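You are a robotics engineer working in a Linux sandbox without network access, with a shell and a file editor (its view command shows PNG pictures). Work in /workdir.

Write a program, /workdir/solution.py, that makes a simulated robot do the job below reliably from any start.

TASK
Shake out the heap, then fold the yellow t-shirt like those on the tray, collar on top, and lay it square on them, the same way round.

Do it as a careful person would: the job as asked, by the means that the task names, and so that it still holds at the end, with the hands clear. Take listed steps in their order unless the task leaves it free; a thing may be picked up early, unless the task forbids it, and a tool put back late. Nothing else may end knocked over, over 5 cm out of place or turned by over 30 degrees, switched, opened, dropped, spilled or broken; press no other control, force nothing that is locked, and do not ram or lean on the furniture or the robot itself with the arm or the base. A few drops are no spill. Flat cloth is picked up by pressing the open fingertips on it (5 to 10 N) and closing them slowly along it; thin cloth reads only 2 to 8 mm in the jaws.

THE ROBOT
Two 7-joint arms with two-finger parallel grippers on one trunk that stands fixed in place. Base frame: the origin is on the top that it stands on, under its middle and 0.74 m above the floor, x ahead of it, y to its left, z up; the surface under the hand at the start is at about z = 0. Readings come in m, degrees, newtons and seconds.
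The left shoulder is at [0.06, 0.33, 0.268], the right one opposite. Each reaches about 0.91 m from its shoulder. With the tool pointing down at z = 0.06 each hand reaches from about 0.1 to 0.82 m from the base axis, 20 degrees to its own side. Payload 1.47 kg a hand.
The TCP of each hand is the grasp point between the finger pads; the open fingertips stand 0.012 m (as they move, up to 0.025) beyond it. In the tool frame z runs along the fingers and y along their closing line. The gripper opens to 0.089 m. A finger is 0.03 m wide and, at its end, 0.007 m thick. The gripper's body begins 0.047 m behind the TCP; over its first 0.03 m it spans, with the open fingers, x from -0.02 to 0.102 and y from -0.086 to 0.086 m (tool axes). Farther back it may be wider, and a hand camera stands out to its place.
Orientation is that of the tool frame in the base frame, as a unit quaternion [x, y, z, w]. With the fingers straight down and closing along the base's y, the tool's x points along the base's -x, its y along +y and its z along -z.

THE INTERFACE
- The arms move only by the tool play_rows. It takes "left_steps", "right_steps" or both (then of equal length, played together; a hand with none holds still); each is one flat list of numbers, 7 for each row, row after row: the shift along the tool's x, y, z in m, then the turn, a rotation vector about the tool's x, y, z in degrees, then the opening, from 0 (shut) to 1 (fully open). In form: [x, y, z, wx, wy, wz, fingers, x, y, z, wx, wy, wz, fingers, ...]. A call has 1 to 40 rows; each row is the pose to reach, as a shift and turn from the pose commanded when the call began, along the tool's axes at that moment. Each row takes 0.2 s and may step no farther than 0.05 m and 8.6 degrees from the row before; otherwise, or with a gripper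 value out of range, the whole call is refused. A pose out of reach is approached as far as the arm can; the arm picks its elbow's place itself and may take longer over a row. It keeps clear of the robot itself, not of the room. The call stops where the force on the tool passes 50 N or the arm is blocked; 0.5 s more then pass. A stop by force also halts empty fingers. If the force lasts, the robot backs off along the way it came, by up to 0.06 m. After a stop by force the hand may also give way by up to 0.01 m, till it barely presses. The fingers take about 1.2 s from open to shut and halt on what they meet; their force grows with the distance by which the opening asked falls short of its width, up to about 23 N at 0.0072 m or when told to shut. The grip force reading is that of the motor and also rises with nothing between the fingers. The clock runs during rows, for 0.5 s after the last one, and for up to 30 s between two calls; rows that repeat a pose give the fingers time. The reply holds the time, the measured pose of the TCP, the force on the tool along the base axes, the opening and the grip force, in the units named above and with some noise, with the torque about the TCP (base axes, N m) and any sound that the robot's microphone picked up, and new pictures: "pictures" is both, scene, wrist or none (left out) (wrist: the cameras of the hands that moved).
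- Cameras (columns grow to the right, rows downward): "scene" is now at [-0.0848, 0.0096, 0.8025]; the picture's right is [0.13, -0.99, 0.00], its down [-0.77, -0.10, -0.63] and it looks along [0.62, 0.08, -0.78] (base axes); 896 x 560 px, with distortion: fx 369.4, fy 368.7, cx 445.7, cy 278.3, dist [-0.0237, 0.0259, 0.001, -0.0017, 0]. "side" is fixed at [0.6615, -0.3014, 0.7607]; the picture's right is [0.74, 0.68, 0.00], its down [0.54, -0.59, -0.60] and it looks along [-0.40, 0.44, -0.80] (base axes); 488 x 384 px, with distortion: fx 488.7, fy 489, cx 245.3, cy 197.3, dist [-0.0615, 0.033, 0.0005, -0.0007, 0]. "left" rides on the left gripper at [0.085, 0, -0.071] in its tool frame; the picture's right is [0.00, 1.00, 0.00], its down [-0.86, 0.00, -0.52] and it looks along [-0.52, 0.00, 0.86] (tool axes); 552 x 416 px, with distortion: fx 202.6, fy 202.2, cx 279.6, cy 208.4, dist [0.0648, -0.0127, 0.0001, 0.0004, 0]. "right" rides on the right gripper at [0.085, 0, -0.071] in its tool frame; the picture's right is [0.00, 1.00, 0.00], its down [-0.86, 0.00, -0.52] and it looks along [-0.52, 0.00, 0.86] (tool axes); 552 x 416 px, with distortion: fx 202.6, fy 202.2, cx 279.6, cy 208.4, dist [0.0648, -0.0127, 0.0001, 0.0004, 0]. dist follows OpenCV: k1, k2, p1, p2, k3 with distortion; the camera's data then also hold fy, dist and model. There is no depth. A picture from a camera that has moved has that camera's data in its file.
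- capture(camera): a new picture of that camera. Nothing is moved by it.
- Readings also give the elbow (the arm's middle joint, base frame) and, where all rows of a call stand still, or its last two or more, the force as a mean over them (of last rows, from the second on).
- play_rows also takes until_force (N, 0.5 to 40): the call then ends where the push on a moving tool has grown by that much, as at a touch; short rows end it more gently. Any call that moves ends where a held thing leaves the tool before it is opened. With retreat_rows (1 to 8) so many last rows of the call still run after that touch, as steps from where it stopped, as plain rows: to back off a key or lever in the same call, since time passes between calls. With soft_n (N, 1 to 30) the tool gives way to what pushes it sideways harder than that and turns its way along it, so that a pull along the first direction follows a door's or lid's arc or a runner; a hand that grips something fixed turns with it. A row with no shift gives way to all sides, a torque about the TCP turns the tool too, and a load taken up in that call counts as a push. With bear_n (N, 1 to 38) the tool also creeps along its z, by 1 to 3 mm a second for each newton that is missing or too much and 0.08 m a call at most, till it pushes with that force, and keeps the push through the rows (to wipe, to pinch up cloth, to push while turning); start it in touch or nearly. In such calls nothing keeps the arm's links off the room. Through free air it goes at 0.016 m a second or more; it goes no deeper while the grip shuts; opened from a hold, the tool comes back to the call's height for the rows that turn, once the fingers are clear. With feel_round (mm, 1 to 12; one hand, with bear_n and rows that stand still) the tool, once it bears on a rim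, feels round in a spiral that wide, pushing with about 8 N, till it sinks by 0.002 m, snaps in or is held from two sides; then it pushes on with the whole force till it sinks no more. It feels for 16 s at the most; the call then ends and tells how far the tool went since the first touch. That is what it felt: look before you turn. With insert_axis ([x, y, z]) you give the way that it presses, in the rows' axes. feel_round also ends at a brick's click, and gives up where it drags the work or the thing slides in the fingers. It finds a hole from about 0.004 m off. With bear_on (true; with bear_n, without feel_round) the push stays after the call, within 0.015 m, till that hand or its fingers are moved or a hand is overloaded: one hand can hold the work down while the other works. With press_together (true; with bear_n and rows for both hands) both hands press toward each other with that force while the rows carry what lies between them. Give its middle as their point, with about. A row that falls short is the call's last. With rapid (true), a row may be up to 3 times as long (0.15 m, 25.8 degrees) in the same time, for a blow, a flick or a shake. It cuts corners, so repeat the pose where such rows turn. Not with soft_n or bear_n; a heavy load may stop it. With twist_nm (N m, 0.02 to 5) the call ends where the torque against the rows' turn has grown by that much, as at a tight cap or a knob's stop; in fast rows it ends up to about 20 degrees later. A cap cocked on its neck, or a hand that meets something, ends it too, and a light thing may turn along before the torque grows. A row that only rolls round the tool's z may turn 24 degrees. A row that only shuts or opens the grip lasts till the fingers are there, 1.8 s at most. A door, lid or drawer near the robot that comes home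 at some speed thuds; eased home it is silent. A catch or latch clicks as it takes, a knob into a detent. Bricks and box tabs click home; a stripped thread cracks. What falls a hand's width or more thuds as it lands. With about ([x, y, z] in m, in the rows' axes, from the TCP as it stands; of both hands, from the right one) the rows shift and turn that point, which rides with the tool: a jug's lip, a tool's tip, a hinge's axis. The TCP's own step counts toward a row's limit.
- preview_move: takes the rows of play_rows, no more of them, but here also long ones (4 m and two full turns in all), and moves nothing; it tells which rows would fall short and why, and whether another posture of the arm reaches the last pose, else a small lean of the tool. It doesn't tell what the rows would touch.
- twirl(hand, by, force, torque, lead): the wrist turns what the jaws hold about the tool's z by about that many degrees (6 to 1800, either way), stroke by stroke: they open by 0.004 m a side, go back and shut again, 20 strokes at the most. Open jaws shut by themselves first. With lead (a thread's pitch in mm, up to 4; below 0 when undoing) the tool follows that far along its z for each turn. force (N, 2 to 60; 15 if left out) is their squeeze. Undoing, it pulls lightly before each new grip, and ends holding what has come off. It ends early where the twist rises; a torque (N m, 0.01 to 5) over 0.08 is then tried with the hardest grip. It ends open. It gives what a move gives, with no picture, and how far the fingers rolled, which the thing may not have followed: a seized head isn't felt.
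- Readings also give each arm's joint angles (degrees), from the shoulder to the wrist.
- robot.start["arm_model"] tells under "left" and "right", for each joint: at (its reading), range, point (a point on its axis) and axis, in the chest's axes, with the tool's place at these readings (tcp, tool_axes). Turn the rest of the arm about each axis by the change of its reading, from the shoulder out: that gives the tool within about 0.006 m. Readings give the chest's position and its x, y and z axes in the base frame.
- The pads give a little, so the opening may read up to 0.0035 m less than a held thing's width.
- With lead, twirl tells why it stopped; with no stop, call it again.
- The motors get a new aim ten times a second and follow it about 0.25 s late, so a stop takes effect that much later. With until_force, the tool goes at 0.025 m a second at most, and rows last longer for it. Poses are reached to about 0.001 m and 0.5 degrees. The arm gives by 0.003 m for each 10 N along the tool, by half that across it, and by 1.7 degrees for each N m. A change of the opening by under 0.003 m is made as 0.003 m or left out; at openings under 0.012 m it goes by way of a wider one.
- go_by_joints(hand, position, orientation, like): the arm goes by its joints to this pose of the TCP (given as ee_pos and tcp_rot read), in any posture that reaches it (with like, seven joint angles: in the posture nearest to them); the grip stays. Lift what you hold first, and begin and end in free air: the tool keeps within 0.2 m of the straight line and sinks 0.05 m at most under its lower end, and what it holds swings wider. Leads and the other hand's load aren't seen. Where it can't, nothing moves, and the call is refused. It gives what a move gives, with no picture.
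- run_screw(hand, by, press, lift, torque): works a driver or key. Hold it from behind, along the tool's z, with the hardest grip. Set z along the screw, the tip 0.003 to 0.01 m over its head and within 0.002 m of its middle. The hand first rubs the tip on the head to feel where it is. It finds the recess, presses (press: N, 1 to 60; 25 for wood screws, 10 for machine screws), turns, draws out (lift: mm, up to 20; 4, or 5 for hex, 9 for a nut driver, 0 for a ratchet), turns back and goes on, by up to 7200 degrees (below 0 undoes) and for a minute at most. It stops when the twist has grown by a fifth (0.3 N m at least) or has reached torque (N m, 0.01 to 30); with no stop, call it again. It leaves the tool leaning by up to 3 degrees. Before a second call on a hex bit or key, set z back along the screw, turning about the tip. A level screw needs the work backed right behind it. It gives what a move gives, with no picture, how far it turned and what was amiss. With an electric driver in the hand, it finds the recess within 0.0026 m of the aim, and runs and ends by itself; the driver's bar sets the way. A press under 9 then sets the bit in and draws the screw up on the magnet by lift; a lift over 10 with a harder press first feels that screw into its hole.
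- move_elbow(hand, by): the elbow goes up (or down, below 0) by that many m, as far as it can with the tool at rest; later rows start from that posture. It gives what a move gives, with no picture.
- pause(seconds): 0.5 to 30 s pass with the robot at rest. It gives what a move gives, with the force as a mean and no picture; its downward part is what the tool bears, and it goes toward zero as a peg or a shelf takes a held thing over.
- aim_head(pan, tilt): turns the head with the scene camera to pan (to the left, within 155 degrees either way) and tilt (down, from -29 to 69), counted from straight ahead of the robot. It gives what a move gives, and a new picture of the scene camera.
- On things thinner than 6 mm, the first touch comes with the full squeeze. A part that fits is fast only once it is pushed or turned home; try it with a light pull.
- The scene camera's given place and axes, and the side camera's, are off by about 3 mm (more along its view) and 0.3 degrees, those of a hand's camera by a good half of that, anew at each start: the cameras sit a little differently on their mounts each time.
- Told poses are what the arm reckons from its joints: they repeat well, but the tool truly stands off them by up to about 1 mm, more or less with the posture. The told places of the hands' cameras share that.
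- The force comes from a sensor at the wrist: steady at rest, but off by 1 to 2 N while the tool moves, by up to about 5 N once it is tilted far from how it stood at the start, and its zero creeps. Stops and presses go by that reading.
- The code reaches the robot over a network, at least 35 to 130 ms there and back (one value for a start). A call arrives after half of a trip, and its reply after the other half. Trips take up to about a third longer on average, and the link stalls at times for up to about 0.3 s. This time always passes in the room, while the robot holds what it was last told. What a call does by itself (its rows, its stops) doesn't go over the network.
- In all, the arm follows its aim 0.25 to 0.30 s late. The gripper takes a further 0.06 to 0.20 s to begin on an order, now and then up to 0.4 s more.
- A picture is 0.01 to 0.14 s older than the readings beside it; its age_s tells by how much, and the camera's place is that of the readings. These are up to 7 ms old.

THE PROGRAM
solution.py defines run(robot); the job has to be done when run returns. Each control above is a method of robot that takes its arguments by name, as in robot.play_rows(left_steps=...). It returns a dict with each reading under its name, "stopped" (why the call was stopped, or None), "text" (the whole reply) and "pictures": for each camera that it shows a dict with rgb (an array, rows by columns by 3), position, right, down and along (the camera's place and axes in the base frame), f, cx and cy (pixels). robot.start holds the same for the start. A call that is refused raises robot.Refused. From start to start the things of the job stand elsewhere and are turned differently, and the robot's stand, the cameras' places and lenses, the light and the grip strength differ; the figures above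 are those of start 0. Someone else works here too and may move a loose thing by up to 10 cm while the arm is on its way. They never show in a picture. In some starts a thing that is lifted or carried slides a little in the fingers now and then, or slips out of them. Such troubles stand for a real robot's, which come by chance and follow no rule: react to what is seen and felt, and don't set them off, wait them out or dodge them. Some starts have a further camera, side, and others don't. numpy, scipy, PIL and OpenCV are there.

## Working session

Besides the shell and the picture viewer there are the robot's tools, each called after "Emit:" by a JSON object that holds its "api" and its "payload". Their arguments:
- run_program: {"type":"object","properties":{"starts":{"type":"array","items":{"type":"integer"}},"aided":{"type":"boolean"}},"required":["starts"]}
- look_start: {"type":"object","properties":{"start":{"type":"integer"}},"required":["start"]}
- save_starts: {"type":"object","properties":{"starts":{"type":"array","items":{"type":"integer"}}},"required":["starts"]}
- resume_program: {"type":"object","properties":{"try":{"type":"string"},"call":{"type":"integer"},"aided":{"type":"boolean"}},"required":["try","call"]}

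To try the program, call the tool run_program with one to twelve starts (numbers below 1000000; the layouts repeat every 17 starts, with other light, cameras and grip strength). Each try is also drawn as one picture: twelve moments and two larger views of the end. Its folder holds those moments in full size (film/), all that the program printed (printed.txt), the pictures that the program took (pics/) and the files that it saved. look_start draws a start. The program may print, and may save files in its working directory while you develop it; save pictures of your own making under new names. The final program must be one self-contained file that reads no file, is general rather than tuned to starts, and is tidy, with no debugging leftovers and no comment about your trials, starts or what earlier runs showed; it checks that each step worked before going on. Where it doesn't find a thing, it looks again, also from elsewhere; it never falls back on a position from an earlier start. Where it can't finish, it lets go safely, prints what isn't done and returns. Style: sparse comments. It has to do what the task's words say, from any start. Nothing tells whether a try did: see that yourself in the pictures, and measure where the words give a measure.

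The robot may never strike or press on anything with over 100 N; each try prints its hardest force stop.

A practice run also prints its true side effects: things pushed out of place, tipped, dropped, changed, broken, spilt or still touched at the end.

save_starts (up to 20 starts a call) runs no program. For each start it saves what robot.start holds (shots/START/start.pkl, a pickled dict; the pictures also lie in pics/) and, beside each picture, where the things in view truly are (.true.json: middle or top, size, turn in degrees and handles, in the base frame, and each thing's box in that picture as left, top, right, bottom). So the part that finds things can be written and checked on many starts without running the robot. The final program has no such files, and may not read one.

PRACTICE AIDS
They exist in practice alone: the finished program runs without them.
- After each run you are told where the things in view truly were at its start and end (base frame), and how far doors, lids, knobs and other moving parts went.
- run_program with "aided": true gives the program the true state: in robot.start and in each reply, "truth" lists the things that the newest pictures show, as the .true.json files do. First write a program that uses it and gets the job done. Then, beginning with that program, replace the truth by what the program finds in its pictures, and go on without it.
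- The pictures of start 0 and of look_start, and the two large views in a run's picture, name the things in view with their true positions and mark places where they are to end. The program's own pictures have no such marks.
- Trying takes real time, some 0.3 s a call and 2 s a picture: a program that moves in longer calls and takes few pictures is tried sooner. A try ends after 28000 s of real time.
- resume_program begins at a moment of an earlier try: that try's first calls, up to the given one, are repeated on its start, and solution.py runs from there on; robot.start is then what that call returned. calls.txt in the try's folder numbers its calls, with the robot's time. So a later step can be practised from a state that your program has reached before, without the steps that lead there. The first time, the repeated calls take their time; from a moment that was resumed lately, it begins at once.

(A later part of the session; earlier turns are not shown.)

Emit:
{"api": "run_program", "payload": {"starts": [0], "aided": true}}

```text
start 0: the program ran to its end; ended at 24 s after 11 calls; force stops 0; side effects: fete tee is still touched; picture: runs/002_start0/film.png
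truly, at the start (base frame, m): yellow t-shirt middle [0.56, 0.013, 0.038], its own corners (two of the hem, then the upper outer ends) [[0.63, 0.061, 0.002], [0.575, -0.01, 0.002], [0.48, 0.076, 0.001], [0.653, -0.003, 0.001]], the middle of its top edge [0.454, -0.002, 0.001], 17% lying open
truly, at the end (base frame, m): yellow t-shirt middle [0.38, -0.049, 0.443], its own corners (two of the hem, then the upper outer ends) [[0.325, 0.005, 0.348], [0.389, -0.046, 0.42], [0.294, -0.012, 0.404], [0.445, -0.046, 0.231]], the middle of its top edge [0.328, -0.082, 0.349], 11% lying open; tea towel middle [0.695, -0.011, 0.635], its own corners [[0.85, -0.156, 0.483], [0.561, 0.144, 0.475], [0.543, 0.128, 0.481], [0.822, -0.162, 0.47]], 6% lying open
0.0853] [0.1, -0.1, 0.1] 0.0112
move right [ 0.42 -0.05  0.3 ] real 13.0 sim 14.0 None [0.4199, -0.0501, 0.299] [-0.1, 0.1, -1.1] 0.0108
move right [ 0.36 -0.05  0.62] real 14.9 sim 16.5 None [0.3685, -0.05, 0.5733] [0.0, 0.1, -0.5] 0.0112
[{'name': 'yellow t-shirt', 'centre': [0.38, -0.049, 0.443], 'corners': [[0.307, -0.082, 0.365], [0.461, -0.135, 0.28], [0.412, 0.04, 0.39], [0.282, -0.007, 0.415]], 'top_z': 0.603, 'own_corners': [[0.324, 0.002, 0.348], [0.388, -0.046, 0.421], [0.291, -0.013, 0.404], [0.446, -0.046, 0.231]], 'lies_open': 0.12, 'neck': [0.328, -0.083, 0.349]}, {'name': 'tea towel', 'centre': [0.695, -0.011, 0.635], 'corners': [[0.541, 0.127, 0.675], [0.826, -0.162, 0.6], [0.857, -0.151, 0.663], [0.561, 0.144, 0.475]], 'top_z': 0.798, 'own_corners': [[0.85, -0.156, 0.483], [0.561, 0.144, 0.475], [0.543, 0.128, 0.481], [0.822, -0.162, 0.47]], 'lies_open': 0.06}]
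2.8444511890411377
6.282739877700806 t: 18.1
left_ee_pos: [0.2499, 0.2004, 0.3498]
left_tcp_rot: [0.0, 1.0, 0.0, 0.0]
left_force: [0.0, 0.0, 0.0]
left_ft_torque: [-0.01, 0.01, -0.01]
left_gripper_width: 0.0887
left_gripper_force: 0.1
left_joint angles: [66.0, -52.0, -17.4, 134.8, -13.7, 95.7, -126.3]
left_elbow: [-0.0072, 0.5191, 0.4879]
right_ee_pos: [0.3688, -0.0501, 0.5733]
right_tcp_rot: [0.383, 0.924, 0.001, 0.0]
right_force: [0.0, 0.1, -0.6]
right_ft_torque: [0.0, -0.01, -0.01]
right_gripper_width: 0.0112
right_gripper_force: 22.6
right_joint angles: [55.8, 23.6, -40.0, 22.3, 22.2, 137.0, -100.0]
right_elbow: [0.175, -0.221, 0.5199]
chest position: [-0.0, 0.0002, 0.268]
chest axes: [[1.0, 0.0, 0.0], [0.0, 1.0, 0.0], [0.0, 0.0, 1.0]]
head pan, tilt: [0.1, 40.0]
24.031513690948486 t: 23.8
left_ee_pos: [0.2499, 0.2004, 0.3498]
left_tcp_rot: [0.0, 1.0, 0.0, 0.0]
left_force: [0.0, 0.0, 0.1]
left_mean force: [0.01, 0.0, 0.03]
left_ft_torque: [-0.01, 0.01, -0.01]
left_gripper_width: 0.0887
left_gripper_force: 0.0
left_joint angles: [66.0, -52.0, -17.4, 134.8, -13.7, 95.7, -126.3]
left_elbow: [-0.0072, 0.5191, 0.4879]
right_ee_pos: [0.3688, -0.0501, 0.5733]
right_tcp_rot: [0.383, 0.924, 0.001, 0.0]
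right_force: [0.0, 0.1, -0.6]
right_mean force: [0.02, 0.05, -0.58]
right_ft_torque: [0.0, 0.01, -0.01]
right_gripper_width: 0.0112
right_gripper_force: 22.7
right_joint angles: [55.8, 23.6, -40.0, 22.3, 22.2, 137.0, -100.0]
right_elbow: [0.175, -0.221, 0.5199]
chest position: [-0.0, 0.0002, 0.268]
chest axes: [[1.0, 0.0, 0.0], [0.0, 1.0, 0.0], [0.0, 0.0, 1.0]]
head pan, tilt: [0.1, 39.9]
```

```bash
cd /workdir; ls -R runs | head -60; cat runs/002_start0/printed.txt | cut -c1-600; cat runs/002_start0/calls.txt | cut -c1-200
```

```text
runs:
002_start0

runs/002_start0:
calls.txt
film
film.png
pics
printed.txt
solution.py

runs/002_start0/film:
00_0s.png
01_4s.png
02_4s.png
03_12s.png
04_14s.png
05_14s.png
06_16s.png
07_16s.png
08_18s.png
09_24s.png
10_24s.png
11_24s.png

runs/002_start0/pics:
000_left.json
000_left.png
000_right.json
000_right.png
000_scene.json
000_scene.png
000_side.json
000_side.png
002_right.json
002_right.png
002_scene.json
002_scene.png
003_right.json
003_right.png
004_right.json
004_right.png
007_right.json
007_right.png
007_scene.json
007_scene.png
008_right.json
008_right.png
008_scene.json
008_scene.png
009_left.json
009_left.png
010_side.json
010_side.png
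011_scene.json
011_scene.png
/workdir/runs/002_start0 ['.link', 'solution.py', 'printed.txt', 'pics'] True ['Refused', 'start']
[{'name': 'yellow t-shirt', 'centre': [0.56, 0.013, 0.038], 'corners': [[0.438, -0.003, 0.009], [0.644, -0.041, 0.007], [0.684, 0.031, 0.007], [0.471, 0.084, 0.009]], 'top_z': 0.135, 'own_corners': [[0.63, 0.061, 0.002], [0.575, -0.01, 0.002], [0.48, 0.076, 0.001], [0.653, -0.003, 0.001]], 'lies_open': 0.17, 'neck': [0.454, -0.002, 0.001]}]
move left [0.25 0.2  0.35] real 0.8 sim 1.4 None [0.2495, 0.2006, 0.3498] [-0.2, -0.2, 0.0] 0.0887
move right [ 0.47 -0.52  0.15] real 2.7 sim 4.2 None [0.4703, -0.5203, 0.1505] [0.3, 1.1, 0.6] 0.0887
t: 4.2
left_ee_pos: [0.2499, 0.2002, 0.3498]
left_tcp_rot: [0.0, 1.0, 0.0, 0.0]
left_force: [0.0, 0.0, 0.0]
left_ft_torque: [-0.01, 0.0, -0.01]
left_gripper_width: 0.0887
left_gripper_force: 0.0
left_joint angles: [66.1, -52.0, -17.4, 134.8, -13.7, 95.7, -126.3]
left_elbow: [-0.0072, 0.5191, 0.4879]
right_ee_pos: [0.4703, -0.5203, 0.1505]
right_tcp_rot: [0.34, 0.94, 0.001, 0.0]
right_force: [0.3, 1.1, 0.6]
right_ft_torque: [-0.14, 0.02, 0.01]
right_gripper_width: 0.0887
right_gripper_force: 0.2
right_joint angles: [47.7, 8.2, -74.0, 127.6, 10.4, 50.6, -173.0]
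right_elbow: [0.135, -0.3218, 0.5559]
right joints allow a turn about the tool's z of: [360.0, 0.0]
chest position: [-0.0001, 0.0002, 0.268]
chest axes: [[1.0, -0.0001, 0.0], [0.0001, 1.0, 0.0], [0.0, 0.0, 1.0]]
head pan, tilt: [7.3, 51.3]
[{'name': 'yellow t-shirt', 'centre': [0.56, 0.013, 0.038], 'corners': [[0.438, -0.003, 0.009], [0.644, -0.041, 0.007], [0.684, 0.031, 0.007], [0.471, 0.084, 0.009]], 'top_z': 0.135, 'own_corners': [[0.63, 0.061, 0.002], [0.575, -0.01, 0.002], [0.48, 0.076, 0.001], [0.653, -0.003, 0.001]], 'lies_open': 0.17, 'neck': [0.454, -0.002, 0.001]}, {'name': 'folded yellow t-shirt', 'centre': [0.488, -0.517, 0.039], 'size': [0.215, 0.244, 0.021], 'yaw': -42.0, 'tilt': 0, 'foot_top_z': [0.029, 0.049]}, {'name': 'folded yellow t-shirt', 'centre': [0.491, -0.505, 0.018], 'size': [0.215, 0.244, 0.021], 'ya
move right [0.52 0.   0.2 ] real 2.2 sim 7.3 None [0.52, 0.001, 0.1993] [-0.1, 0.1, 0.2] 0.0887
move right [0.54  0.01  0.085] real 3.5 sim 8.6 None [0.5403, 0.0097, 0.0852] [0.4, -0.2, 0.3] 0.0887
move right [0.54  0.01  0.085] real 16.1 sim 12.1 None [0.5406, 0.0103, 0.0853] [0.1, -0.1, 0.1] 0.0112
move right [ 0.42 -0.05  0.3 ] real 13.0 sim 14.0 None [0.4199, -0.0501, 0.299] [-0.1, 0.1, -1.1] 0.0108
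move right [ 0.36 -0.05  0.62] real 14.9 sim 16.5 None [0.3685, -0.05, 0.5733] [0.0, 0.1, -0.5] 0.0112
[{'name': 'yellow t-shirt', 'centre': [0.38, -0.049, 0.443], 'corners': [[0.307, -0.082, 0.365], [0.461, -0.135, 0.28], [0.412, 0.04, 0.39], [0.282, -0.007, 0.415]], 'top_z': 0.603, 'own_corners': [[0.324, 0.002, 0.348], [0.388, -0.046, 0.421], [0.291, -0.013, 0.404], [0.446, -0.046, 0.231]], 'lies_open': 0.12, 'neck': [0.328, -0.083, 0.349]}, {'name': 'tea towel', 'centre': [0.695, -0.011, 0.635], 'corners': [[0.541, 0.127, 0.675], [0.826, -0.162, 0.6], [0.857, -0.151, 0.663], [0.561, 0.144, 0.475]], 'top_z': 0.798, 'own_corners': [[0.85, -0.156, 0.483], [0.561, 0.144, 0.475], [0.543, 0.128, 
2.8444511890411377
6.282739877700806 t: 18.1
left_ee_pos: [0.2499, 0.2004, 0.3498]
left_tcp_rot: [0.0, 1.0, 0.0, 0.0]
left_force: [0.0, 0.0, 0.0]
left_ft_torque: [-0.01, 0.01, -0.01]
left_gripper_width: 0.0887
left_gripper_force: 0.1
left_joint angles: [66.0, -52.0, -17.4, 134.8, -13.7, 95.7, -126.3]
left_elbow: [-0.0072, 0.5191, 0.4879]
right_ee_pos: [0.3688, -0.0501, 0.5733]
right_tcp_rot: [0.383, 0.924, 0.001, 0.0]
right_force: [0.0, 0.1, -0.6]
right_ft_torque: [0.0, -0.01, -0.01]
right_gripper_width: 0.0112
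right_gripper_force: 22.6
right_joint angles: [55.8, 23.6, -40.0, 22.3, 22.2, 137.0, -100.0]
right_elbow: [0.175, -0.221, 0.5199]
chest position: [-0.0, 0.0002, 0.268]
chest axes: [[1.0, 0.0, 0.0], [0.0, 1.0, 0.0], [0.0, 0.0, 1.0]]
head pan, tilt: [0.1, 40.0]
24.031513690948486 t: 23.8
left_ee_pos: [0.2499, 0.2004, 0.3498]
left_tcp_rot: [0.0, 1.0, 0.0, 0.0]
left_force: [0.0, 0.0, 0.1]
left_mean force: [0.01, 0.0, 0.03]
left_ft_torque: [-0.01, 0.01, -0.01]
left_gripper_width: 0.0887
left_gripper_force: 0.0
left_joint angles: [66.0, -52.0, -17.4, 134.8, -13.7, 95.7, -126.3]
left_elbow: [-0.0072, 0.5191, 0.4879]
right_ee_pos: [0.3688, -0.0501, 0.5733]
right_tcp_rot: [0.383, 0.924, 0.001, 0.0]
right_force: [0.0, 0.1, -0.6]
right_mean force: [0.02, 0.05, -0.58]
right_ft_torque: [0.0, 0.01, -0.01]
right_gripper_width: 0.0112
right_gripper_force: 22.7
right_joint angles: [55.8, 23.6, -40.0, 22.3, 22.2, 137.0, -100.0]
right_elbow: [0.175, -0.221, 0.5199]
chest position: [-0.0, 0.0002, 0.268]
chest axes: [[1.0, 0.0, 0.0], [0.0, 1.0, 0.0], [0.0, 0.0, 1.0]]
head pan, tilt: [0.1, 39.9]
1 1.4 s play_rows
2 4.2 s play_rows
3 7.3 s play_rows
4 8.6 s play_rows
5 12.1 s play_rows
6 14.0 s play_rows
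7 16.5 s play_rows
8 16.7 s capture
9 16.8 s capture
10 18.1 s aim_head
11 23.8 s pause
```

View /workdir/runs/002_start0/film.png

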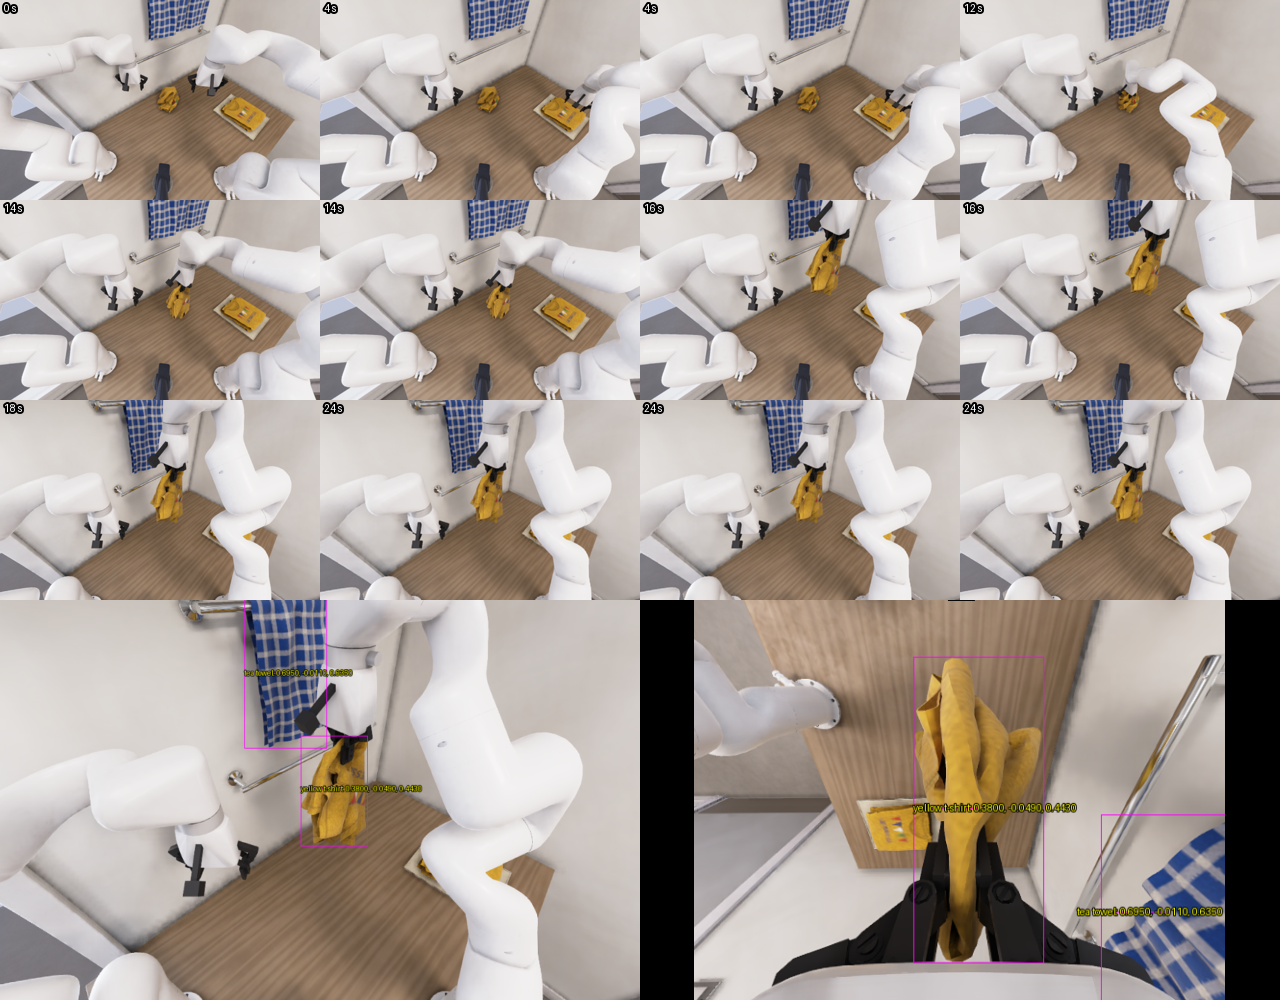

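```bash
cd /workdir; python3 - <<'E'
import cv2,numpy as np
d='runs/002_start0/pics/'
ims=[cv2.resize(cv2.imread(d+n),None,fx=1.5,fy=1.5,interpolation=cv2.INTER_CUBIC) for n in ['002_right.png','003_right.png','004_right.png','009_left.png']]
cv2.imwrite('pics/t.png',np.vstack([np.hstack(ims[:2]),np.hstack(ims[2:])]))
E
```

```text
(no output)
```

View /workdir/pics/t.png

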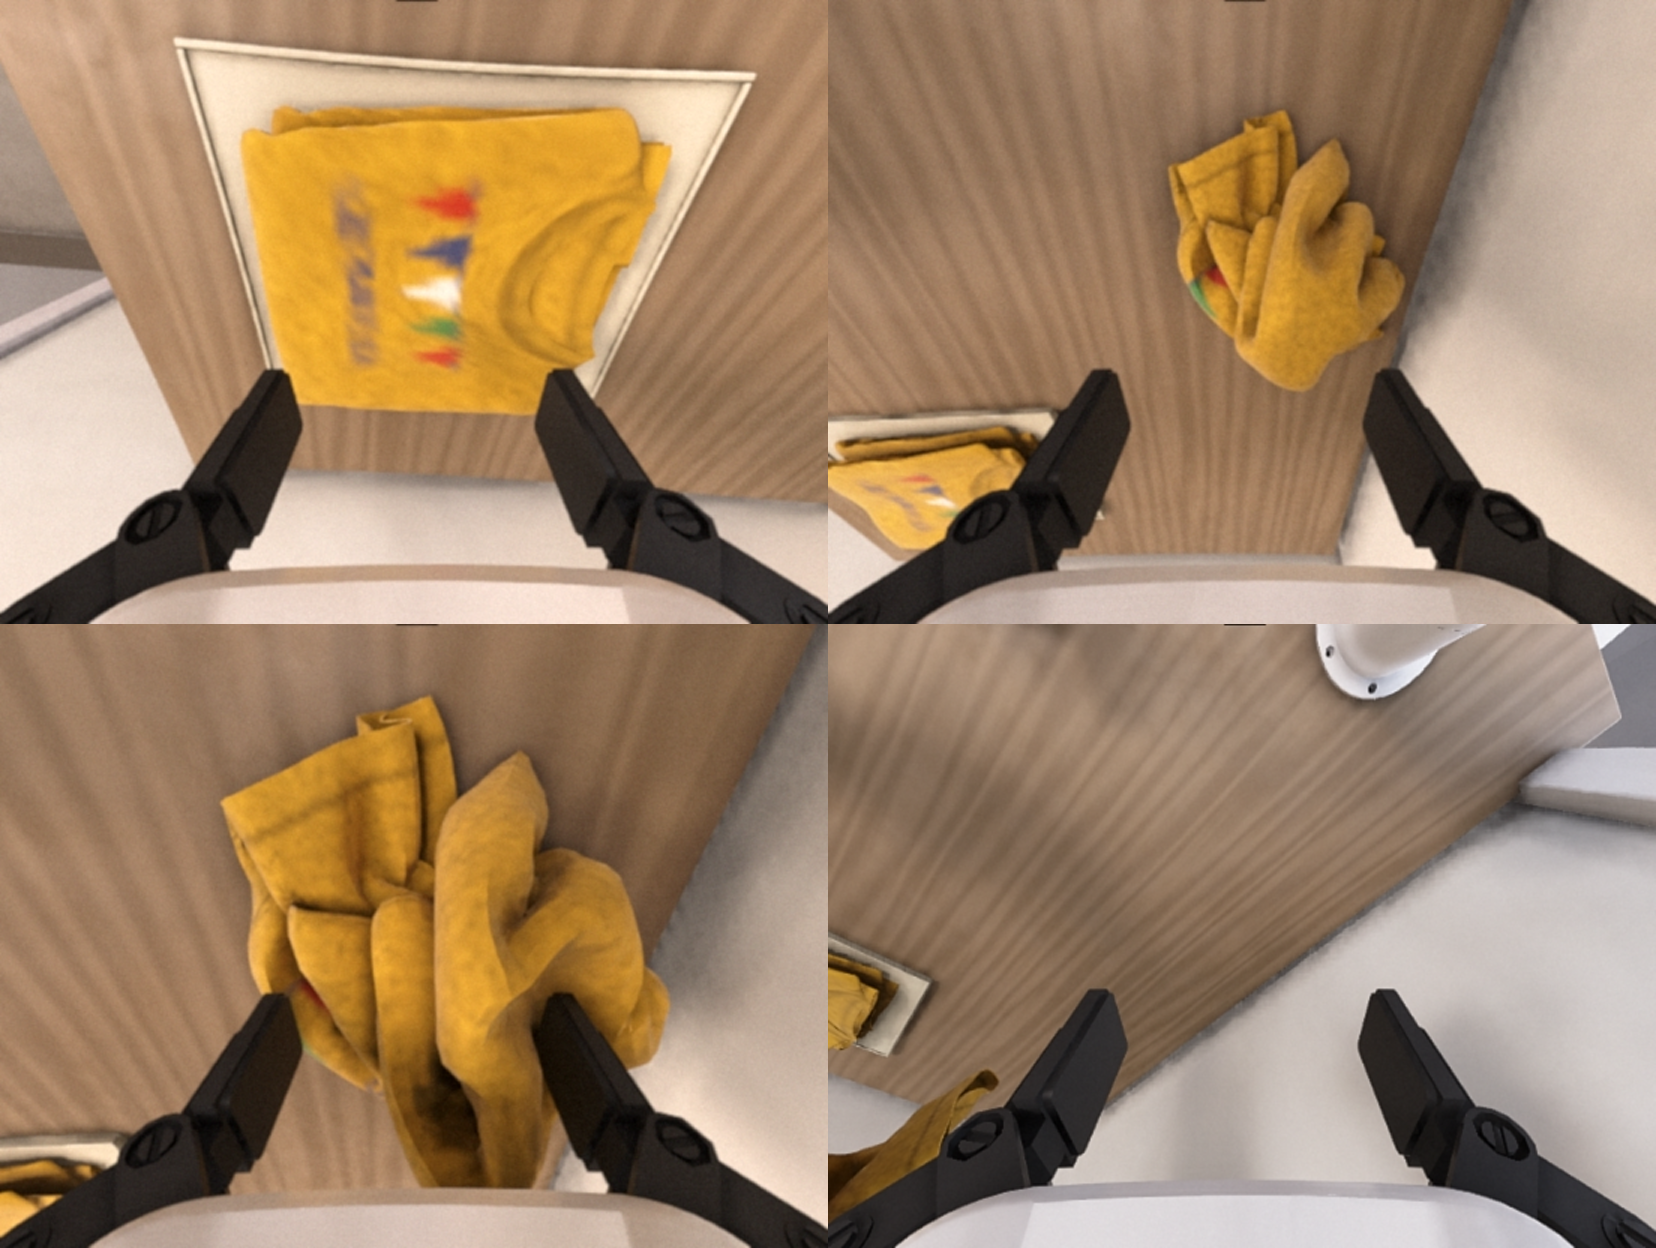

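```bash
cd /workdir; cat > lib.py <<'E'
import time, os
import numpy as np, cv2
from scipy.spatial.transform import Rotation as Rot, Slerp
from geo import *
H=('left','right')
def down(yaw=0.0, tilt=0.0):
    """camera toward -x at yaw 0; tilt>0 points the fingers toward +x (camera below)"""
    return Rot.from_euler('z', yaw, degrees=True) * Rot.from_euler('y', -tilt, degrees=True) * Rot.from_quat([0, 1, 0, 0])

class Bot:
    def __init__(s, robot):
        s.r = robot
        s.last = robot.start
        s.pos, s.rot, s.grip = {}, {}, {}
        for h in H:
            s.sync(h)
            w=s.last[h + '_gripper_width']
            s.grip[h] = float(np.clip(w / 0.0887, 0, 1)) if s.last[h+'_gripper_force']<10 else 0.
        s.t0=time.time()
    def sync(s, h):
        s.pos[h] = np.array(s.last[h + '_ee_pos'], float)
        s.rot[h] = Rot.from_quat(s.last[h + '_tcp_rot'])
    def rows(s, seq, **kw):
        """seq: list of {hand:(p,R,g)}"""
        pics=kw.pop('pictures',None)
        for k in range(0,len(seq),40):
            part=seq[k:k+40]; a={}
            for h in part[0]:
                inv=s.rot[h].inv(); r=[]
                for q in part:
                    p,R,g=q[h]
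                    r+=[float(v) for v in np.r_[inv.apply(p-s.pos[h]),(inv*R).as_rotvec(degrees=True),g]]
                a[h+'_steps']=r
            if pics and k+40>=len(seq): a['pictures']=pics
            s.last=s.r.play_rows(**a,**kw)
            for h in part[0]:
                s.pos[h],s.rot[h],s.grip[h]=part[-1][h]
                err=np.linalg.norm(s.pos[h]-s.last[h+'_ee_pos']); ea=np.degrees((s.rot[h].inv()*Rot.from_quat(s.last[h+'_tcp_rot'])).magnitude())
                print(f"  {h} t={s.last['t']} real={time.time()-s.t0:.0f} p={s.last[h+'_ee_pos']} err={err:.3f}/{ea:.0f} F={s.last[h+'_force']} w={s.last[h+'_gripper_width']} q={[round(v) for v in s.last[h+'_joint angles']]} {s.last['stopped'] or ''}")
                if s.last['stopped'] or err>0.006 or ea>3 or 'bear_n' in kw: s.sync(h)
            if s.last['stopped']: break
        return s.last
    def go(s, *ways, step=0.045, hold=0, turn=8, **kw):
        """each way: {hand: dict(p=,r=,g=)} with optional 'step','hold'"""
        hands=[h for h in H if any(h in w for w in ways)]
        cur={h:(s.pos[h],s.rot[h],s.grip[h]) for h in hands}
        seq=[]
        for w in ways:
            tg={}
            n=w.get('n',1)
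            for h in hands:
                d=w.get(h,{})
                tg[h]=(np.array(d.get('p',cur[h][0]),float),d.get('r',cur[h][1]),d.get('g',cur[h][2]))
                n=max(n,np.ceil(np.linalg.norm(tg[h][0]-cur[h][0])/w.get('step',step)-1e-9),np.ceil(np.degrees((cur[h][1].inv()*tg[h][1]).magnitude())/turn-1e-9))
            n=int(n)
            for i in list(range(1,n+1))+[n]*w.get('hold',0):
                f=i/n
                seq.append({h:(cur[h][0]+f*(tg[h][0]-cur[h][0]),cur[h][1]*Rot.from_rotvec(f*(cur[h][1].inv()*tg[h][1]).as_rotvec()),
                   cur[h][2]+f*(tg[h][2]-cur[h][2]) if w.get('ramp') else tg[h][2]) for h in hands})
            cur=tg
        seq+=[seq[-1]]*hold
        return s.rows(seq,**kw)
    def move(s,h,p=None,r=None,g=None,**kw):
        d={k:v for k,v in dict(p=p,r=r,g=g).items() if v is not None}
        return s.go({h:d},**kw)
    def shirt(s,rep=None):
        for t in (rep or s.last).get('truth') or []:
            if t['name']=='yellow t-shirt':
                print('   truth',t['own_corners'],'neck',t['neck'],'open',t['lies_open'],'top',t['top_z'])
                return t
E
cat > kin.py <<'E'
import numpy as np,pickle
from scipy.spatial.transform import Rotation as Rot
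def rodr(a,t):
    K=np.array([[0,-a[2],a[1]],[a[2],0,-a[0]],[-a[1],a[0],0]])
    return np.eye(3)+np.sin(t)*K+(1-np.cos(t))*K@K
class Arm:
    def __init__(s,m,chest=(0,0,0.268)):
        s.q0=np.array(m['at']); s.rng=np.array(m['range']); s.P=np.array(m['point'])+chest; s.A=np.array(m['axis']); s.A/=np.linalg.norm(s.A,axis=1)[:,None]
        s.tcp=np.array(m['tcp'])+chest; s.R=Rot.from_matrix(np.array(m['tool_axes']).T).as_matrix()
    def fk(s,q):
        R=np.eye(3); t=np.zeros(3); P=[];A=[]
        for i in range(7):
            P.append(R@s.P[i]+t); A.append(R@s.A[i])
            r=rodr(s.A[i],np.radians(q[i]-s.q0[i]))
            t=R@(s.P[i]-r@s.P[i])+t; R=R@r
        return R@s.tcp+t,R@s.R,np.array(P),np.array(A)
if __name__=='__main__':
    np.set_printoptions(precision=4,suppress=True)
    d=pickle.load(open('shots/0/start.pkl','rb'))
    for h in ('left','right'):
        a=Arm(d['arm_model'][h])
        for q in ([0]*7,[0,0,0,90,0,90,0],[0,20,0,120,0,50,0]):
            print(h,q,*a.fk(q),sep='\n')
E
python3 kin.py
```

```text
left
[0, 0, 0, 0, 0, 0, 0]
[-0.0409  0.33    1.1503]
[[-1.      0.      0.0001]
 [-0.     -1.     -0.    ]
 [ 0.0001 -0.      1.    ]]
[[ 0.06    0.33    0.268 ]
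 [ 0.06    0.33    0.268 ]
 [ 0.06    0.33    0.561 ]
 [ 0.1125  0.33    0.561 ]
 [ 0.035   0.33    0.9035]
 [ 0.035   0.33    0.9035]
 [-0.0409  0.33    1.0005]]
[[ 0.      0.     -1.    ]
 [ 0.      1.      0.    ]
 [-0.      0.     -1.    ]
 [ 0.      1.     -0.    ]
 [-0.     -0.     -1.    ]
 [-0.      1.     -0.    ]
 [-0.0001  0.     -1.    ]]
left
[0, 0, 0, 90, 0, 90, 0]
[0.531  0.33   0.3917]
[[ 1.     -0.     -0.0001]
 [-0.     -1.     -0.    ]
 [-0.0001  0.     -1.    ]]
[[0.06   0.33   0.268 ]
 [0.06   0.33   0.268 ]
 [0.06   0.33   0.561 ]
 [0.1125 0.33   0.561 ]
 [0.455  0.33   0.6385]
 [0.455  0.33   0.6385]
 [0.531  0.33   0.5415]]
[[ 0.      0.     -1.    ]
 [ 0.      1.      0.    ]
 [-0.      0.     -1.    ]
 [ 0.      1.     -0.    ]
 [-1.     -0.      0.    ]
 [ 0.      1.      0.    ]
 [ 0.0001  0.      1.    ]]
left
[0, 20, 0, 120, 0, 50, 0]
[0.5211 0.33   0.0566]
[[ 0.9848 -0.     -0.1738]
 [-0.     -1.     -0.    ]
 [-0.1738  0.     -0.9848]]
[[0.06   0.33   0.268 ]
 [0.06   0.33   0.268 ]
 [0.1602 0.33   0.5434]
 [0.2096 0.33   0.5254]
 [0.4891 0.33   0.3128]
 [0.4891 0.33   0.3128]
 [0.5471 0.33   0.2041]]
[[ 0.      0.     -1.    ]
 [ 0.      1.      0.    ]
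 [-0.3421  0.     -0.9397]
 [ 0.      1.     -0.    ]
 [-0.6428 -0.      0.7661]
 [ 0.      1.      0.    ]
 [ 0.1738  0.      0.9848]]
right
[0, 0, 0, 0, 0, 0, 0]
[-0.0409 -0.33    1.1503]
[[-1.     -0.0001  0.0001]
 [ 0.0001 -1.     -0.    ]
 [ 0.0001 -0.      1.    ]]
[[ 0.06   -0.33    0.268 ]
 [ 0.06   -0.33    0.268 ]
 [ 0.06   -0.33    0.561 ]
 [ 0.1125 -0.33    0.561 ]
 [ 0.0351 -0.33    0.9035]
 [ 0.0351 -0.33    0.9035]
 [-0.0409 -0.33    1.0005]]
[[ 0.      0.      1.    ]
 [ 0.0001  1.      0.    ]
 [-0.0001 -0.0001  1.    ]
 [ 0.      1.      0.    ]
 [-0.0001 -0.      1.    ]
 [ 0.      1.      0.    ]
 [ 0.0001 -0.      1.    ]]
right
[0, 0, 0, 90, 0, 90, 0]
[ 0.5309 -0.33    0.3917]
[[ 1.     -0.     -0.0001]
 [-0.     -1.      0.    ]
 [-0.0001 -0.     -1.    ]]
[[ 0.06   -0.33    0.268 ]
 [ 0.06   -0.33    0.268 ]
 [ 0.06   -0.33    0.561 ]
 [ 0.1125 -0.33    0.561 ]
 [ 0.455  -0.33    0.6385]
 [ 0.455  -0.33    0.6385]
 [ 0.531  -0.33    0.5415]]
[[ 0.      0.      1.    ]
 [ 0.0001  1.      0.    ]
 [-0.0001 -0.0001  1.    ]
 [ 0.      1.      0.    ]
 [ 1.     -0.0001  0.0001]
 [ 0.0001  1.      0.    ]
 [-0.0001  0.     -1.    ]]
right
[0, 20, 0, 120, 0, 50, 0]
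[ 0.521  -0.33    0.0567]
[[ 0.9848 -0.     -0.1737]
 [-0.     -1.      0.    ]
 [-0.1737 -0.     -0.9848]]
[[ 0.06   -0.33    0.268 ]
 [ 0.06   -0.33    0.268 ]
 [ 0.1602 -0.33    0.5433]
 [ 0.2096 -0.33    0.5254]
 [ 0.489  -0.33    0.3128]
 [ 0.489  -0.33    0.3128]
 [ 0.547  -0.33    0.2042]]
[[ 0.      0.      1.    ]
 [ 0.0001  1.      0.    ]
 [ 0.3419 -0.0001  0.9397]
 [ 0.      1.      0.    ]
 [ 0.6428 -0.     -0.766 ]
 [ 0.0001  1.      0.    ]
 [-0.1737  0.     -0.9848]]
```

```bash
cd /workdir; cat >> lib.py <<'E'

BASE={'left':np.array([0.06,0.33]),'right':np.array([0.06,-0.33])}
def azim(h,p):
    d=np.array(p[:2])-BASE[h]; return np.degrees(np.arctan2(d[1],d[0]))
def tool(az,tilt=0,roll=0):
    return Rot.from_euler('z',az,degrees=True)*Rot.from_euler('y',-tilt,degrees=True)*Rot.from_quat([1,0,0,0])*Rot.from_euler('z',roll,degrees=True)
def rad(h,p,tilt=0,roll=0): return tool(azim(h,p),tilt,roll)
def ik(h,p,R):
    """elbow-up posture, tool in the arm's vertical plane"""
    p=np.array(p,float); az=azim(h,p); e=np.array([np.cos(np.radians(az)),np.sin(np.radians(az)),0])
    M=R.as_matrix(); z=M[:,2]; tilt=np.arctan2(z@e,-z[2])
    r=np.hypot(*(p[:2]-BASE[h]))
    wr=r-0.247*np.sin(tilt)-0.076*np.cos(tilt); wz=p[2]+0.247*np.cos(tilt)-0.076*np.sin(tilt)-0.268
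    a,b=np.hypot(0.293,0.0525),np.hypot(0.3425,0.0775); d=min(np.hypot(wr,wz),a+b-1e-3)
    al=np.arccos((a*a+d*d-b*b)/(2*a*d)); be=np.arccos((a*a+b*b-d*d)/(2*a*b))
    up=np.arctan2(wr,wz)-al
    q2=up-np.arctan2(0.0525,0.293); fo=up+np.pi-be
    q4=fo+np.arctan2(0.0775,0.3425)-q2
    q6=np.pi-tilt-q2-q4
    rel=(tool(az,np.degrees(tilt)).inv()*R).as_rotvec(degrees=True)[2]
    sg=1 if h=='right' else -1
    return [sg*az,np.degrees(q2),0,np.degrees(q4),0,np.degrees(q6),sg*rel]
def jump(b,h,p,R):
    q=[float(v) for v in ik(h,p,R)]
    b.last=b.r.go_by_joints(hand=h,position=[float(v) for v in p],orientation=[float(v) for v in R.as_quat()],like=q)
    b.sync(h); print('  jump',h,np.round(q),b.last[h+'_joint angles'],b.last['t'],b.last['stopped'])
E
python3 - <<'E'
from lib import *; from kin import *
d=pickle.load(open('shots/0/start.pkl','rb'))
for h in H:
    a=Arm(d['arm_model'][h])
    for p,t,ro in (([0.4,0,0.2],0,30),([0.4,0,0.8],90,0),([0.4,0,0.15],70,-20)):
        R=rad(h,p,t,ro); q=ik(h,p,R); f=a.fk(q); print(np.round(q),f[0].round(3),np.degrees((R.inv()*Rot.from_matrix(f[1])).magnitude()))
E
cat > solution.py <<'E'
import sys; sys.path.insert(0,'/workdir')
from lib import *
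def run(robot):
    b=Bot(robot); t=b.shirt()
    c=np.array(t['centre']); st0=abs(c[0]-0.56)<0.005
    W=np.array([0.38,-0.08]) if c[1]>-0.1 else np.array([0.34,-0.05])
    p=[0.22,0.12,0.33]; jump(b,'left',p,rad('left',p))
    p=[0.3,-0.15,0.33]; jump(b,'right',p,rad('right',p))
    R=tool(45 if c[1]>-0.1 else 0,0,90)
    b.go({'right':dict(p=[c[0]-0.02,c[1],0.18],r=R)},{'right':dict(p=[c[0]-0.02,c[1],0.085])})
    b.move('right',g=0)
    b.go({'right':dict(p=[c[0]-0.05,c[1],0.2])},{'right':dict(p=[*W,0.4],r=rad('right',W,10))},{'right':dict(p=[*W,0.65],r=rad('right',W,80))},pictures='scene')
    b.shirt()
    for k in range(1):
        w=[]
        for i in range(3):
            w+=[{'right':dict(p=[*W,0.77]),'step':0.14},{'right':dict(p=[*W,0.65]),'step':0.14}]
        b.go(*w,rapid=True,hold=4)
    hold,free='right','left'
    b.last=robot.aim_head(pan=-10,tilt=45)
    for k in range(2):
        t=b.shirt(); cs=np.array(t['own_corners']); i=np.argmin(cs[:,2]); lo=cs[i]
        print('lowest',i,lo)
        dz=0.16-lo[2]
        b.move(hold,b.pos[hold]+[0,0,dz],hold=3,pictures='scene')
        t=b.shirt(); lo=np.array(t['own_corners'][i])
        R=rad(free,lo,70); z=R.apply([0,0,1])
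        b.go({free:dict(p=lo+[0,0,0.02]-0.12*z,r=R,g=1)},pictures='both')
        t=b.shirt(); lo=np.array(t['own_corners'][i])
        b.go({free:dict(p=lo+[0,0,0.02]+0.005*z)},pictures='wrist')
        b.move(free,g=0,pictures='both'); b.shirt()
        if k==1: break
        d=np.r_[BASE[hold]-W,0]; d/=np.linalg.norm(d)
        b.go({hold:dict(p=np.r_[W,0.45]+0.15*d,r=rad(hold,W,30)),free:dict(p=np.r_[W,0.4]-0.1*d,r=rad(free,W,50))})
        b.move(hold,g=1)
        b.go({hold:dict(p=np.r_[W,0.4]+0.2*d,r=rad(hold,W,0)),free:dict(p=np.r_[W,0.8],r=rad(free,W,85))},hold=5,pictures='scene')
        hold,free=free,hold
E
```

```text
[ 44.   2.   0. 119.   0.  59. -30.] [ 0.4 -0.   0.2] 0.008543193773497082
[ 44. -26.   0. 100.   0.  16.  -0.] [0.4 0.  0.8] 0.008740801416015928
[ 44.  25.   0. 161.   0. -75.  20.] [0.4  0.   0.15] 0.010160806036334055
[ 44.   2.   0. 119.   0.  59.  30.] [ 0.4 -0.   0.2] 0.004494903902701019
[ 44. -26.   0. 100.   0.  16.   0.] [ 0.4 -0.   0.8] 0.004821551713699533
[ 44.  25.   0. 161.   0. -75. -20.] [ 0.4  -0.    0.15] 0.004111767959751811
```

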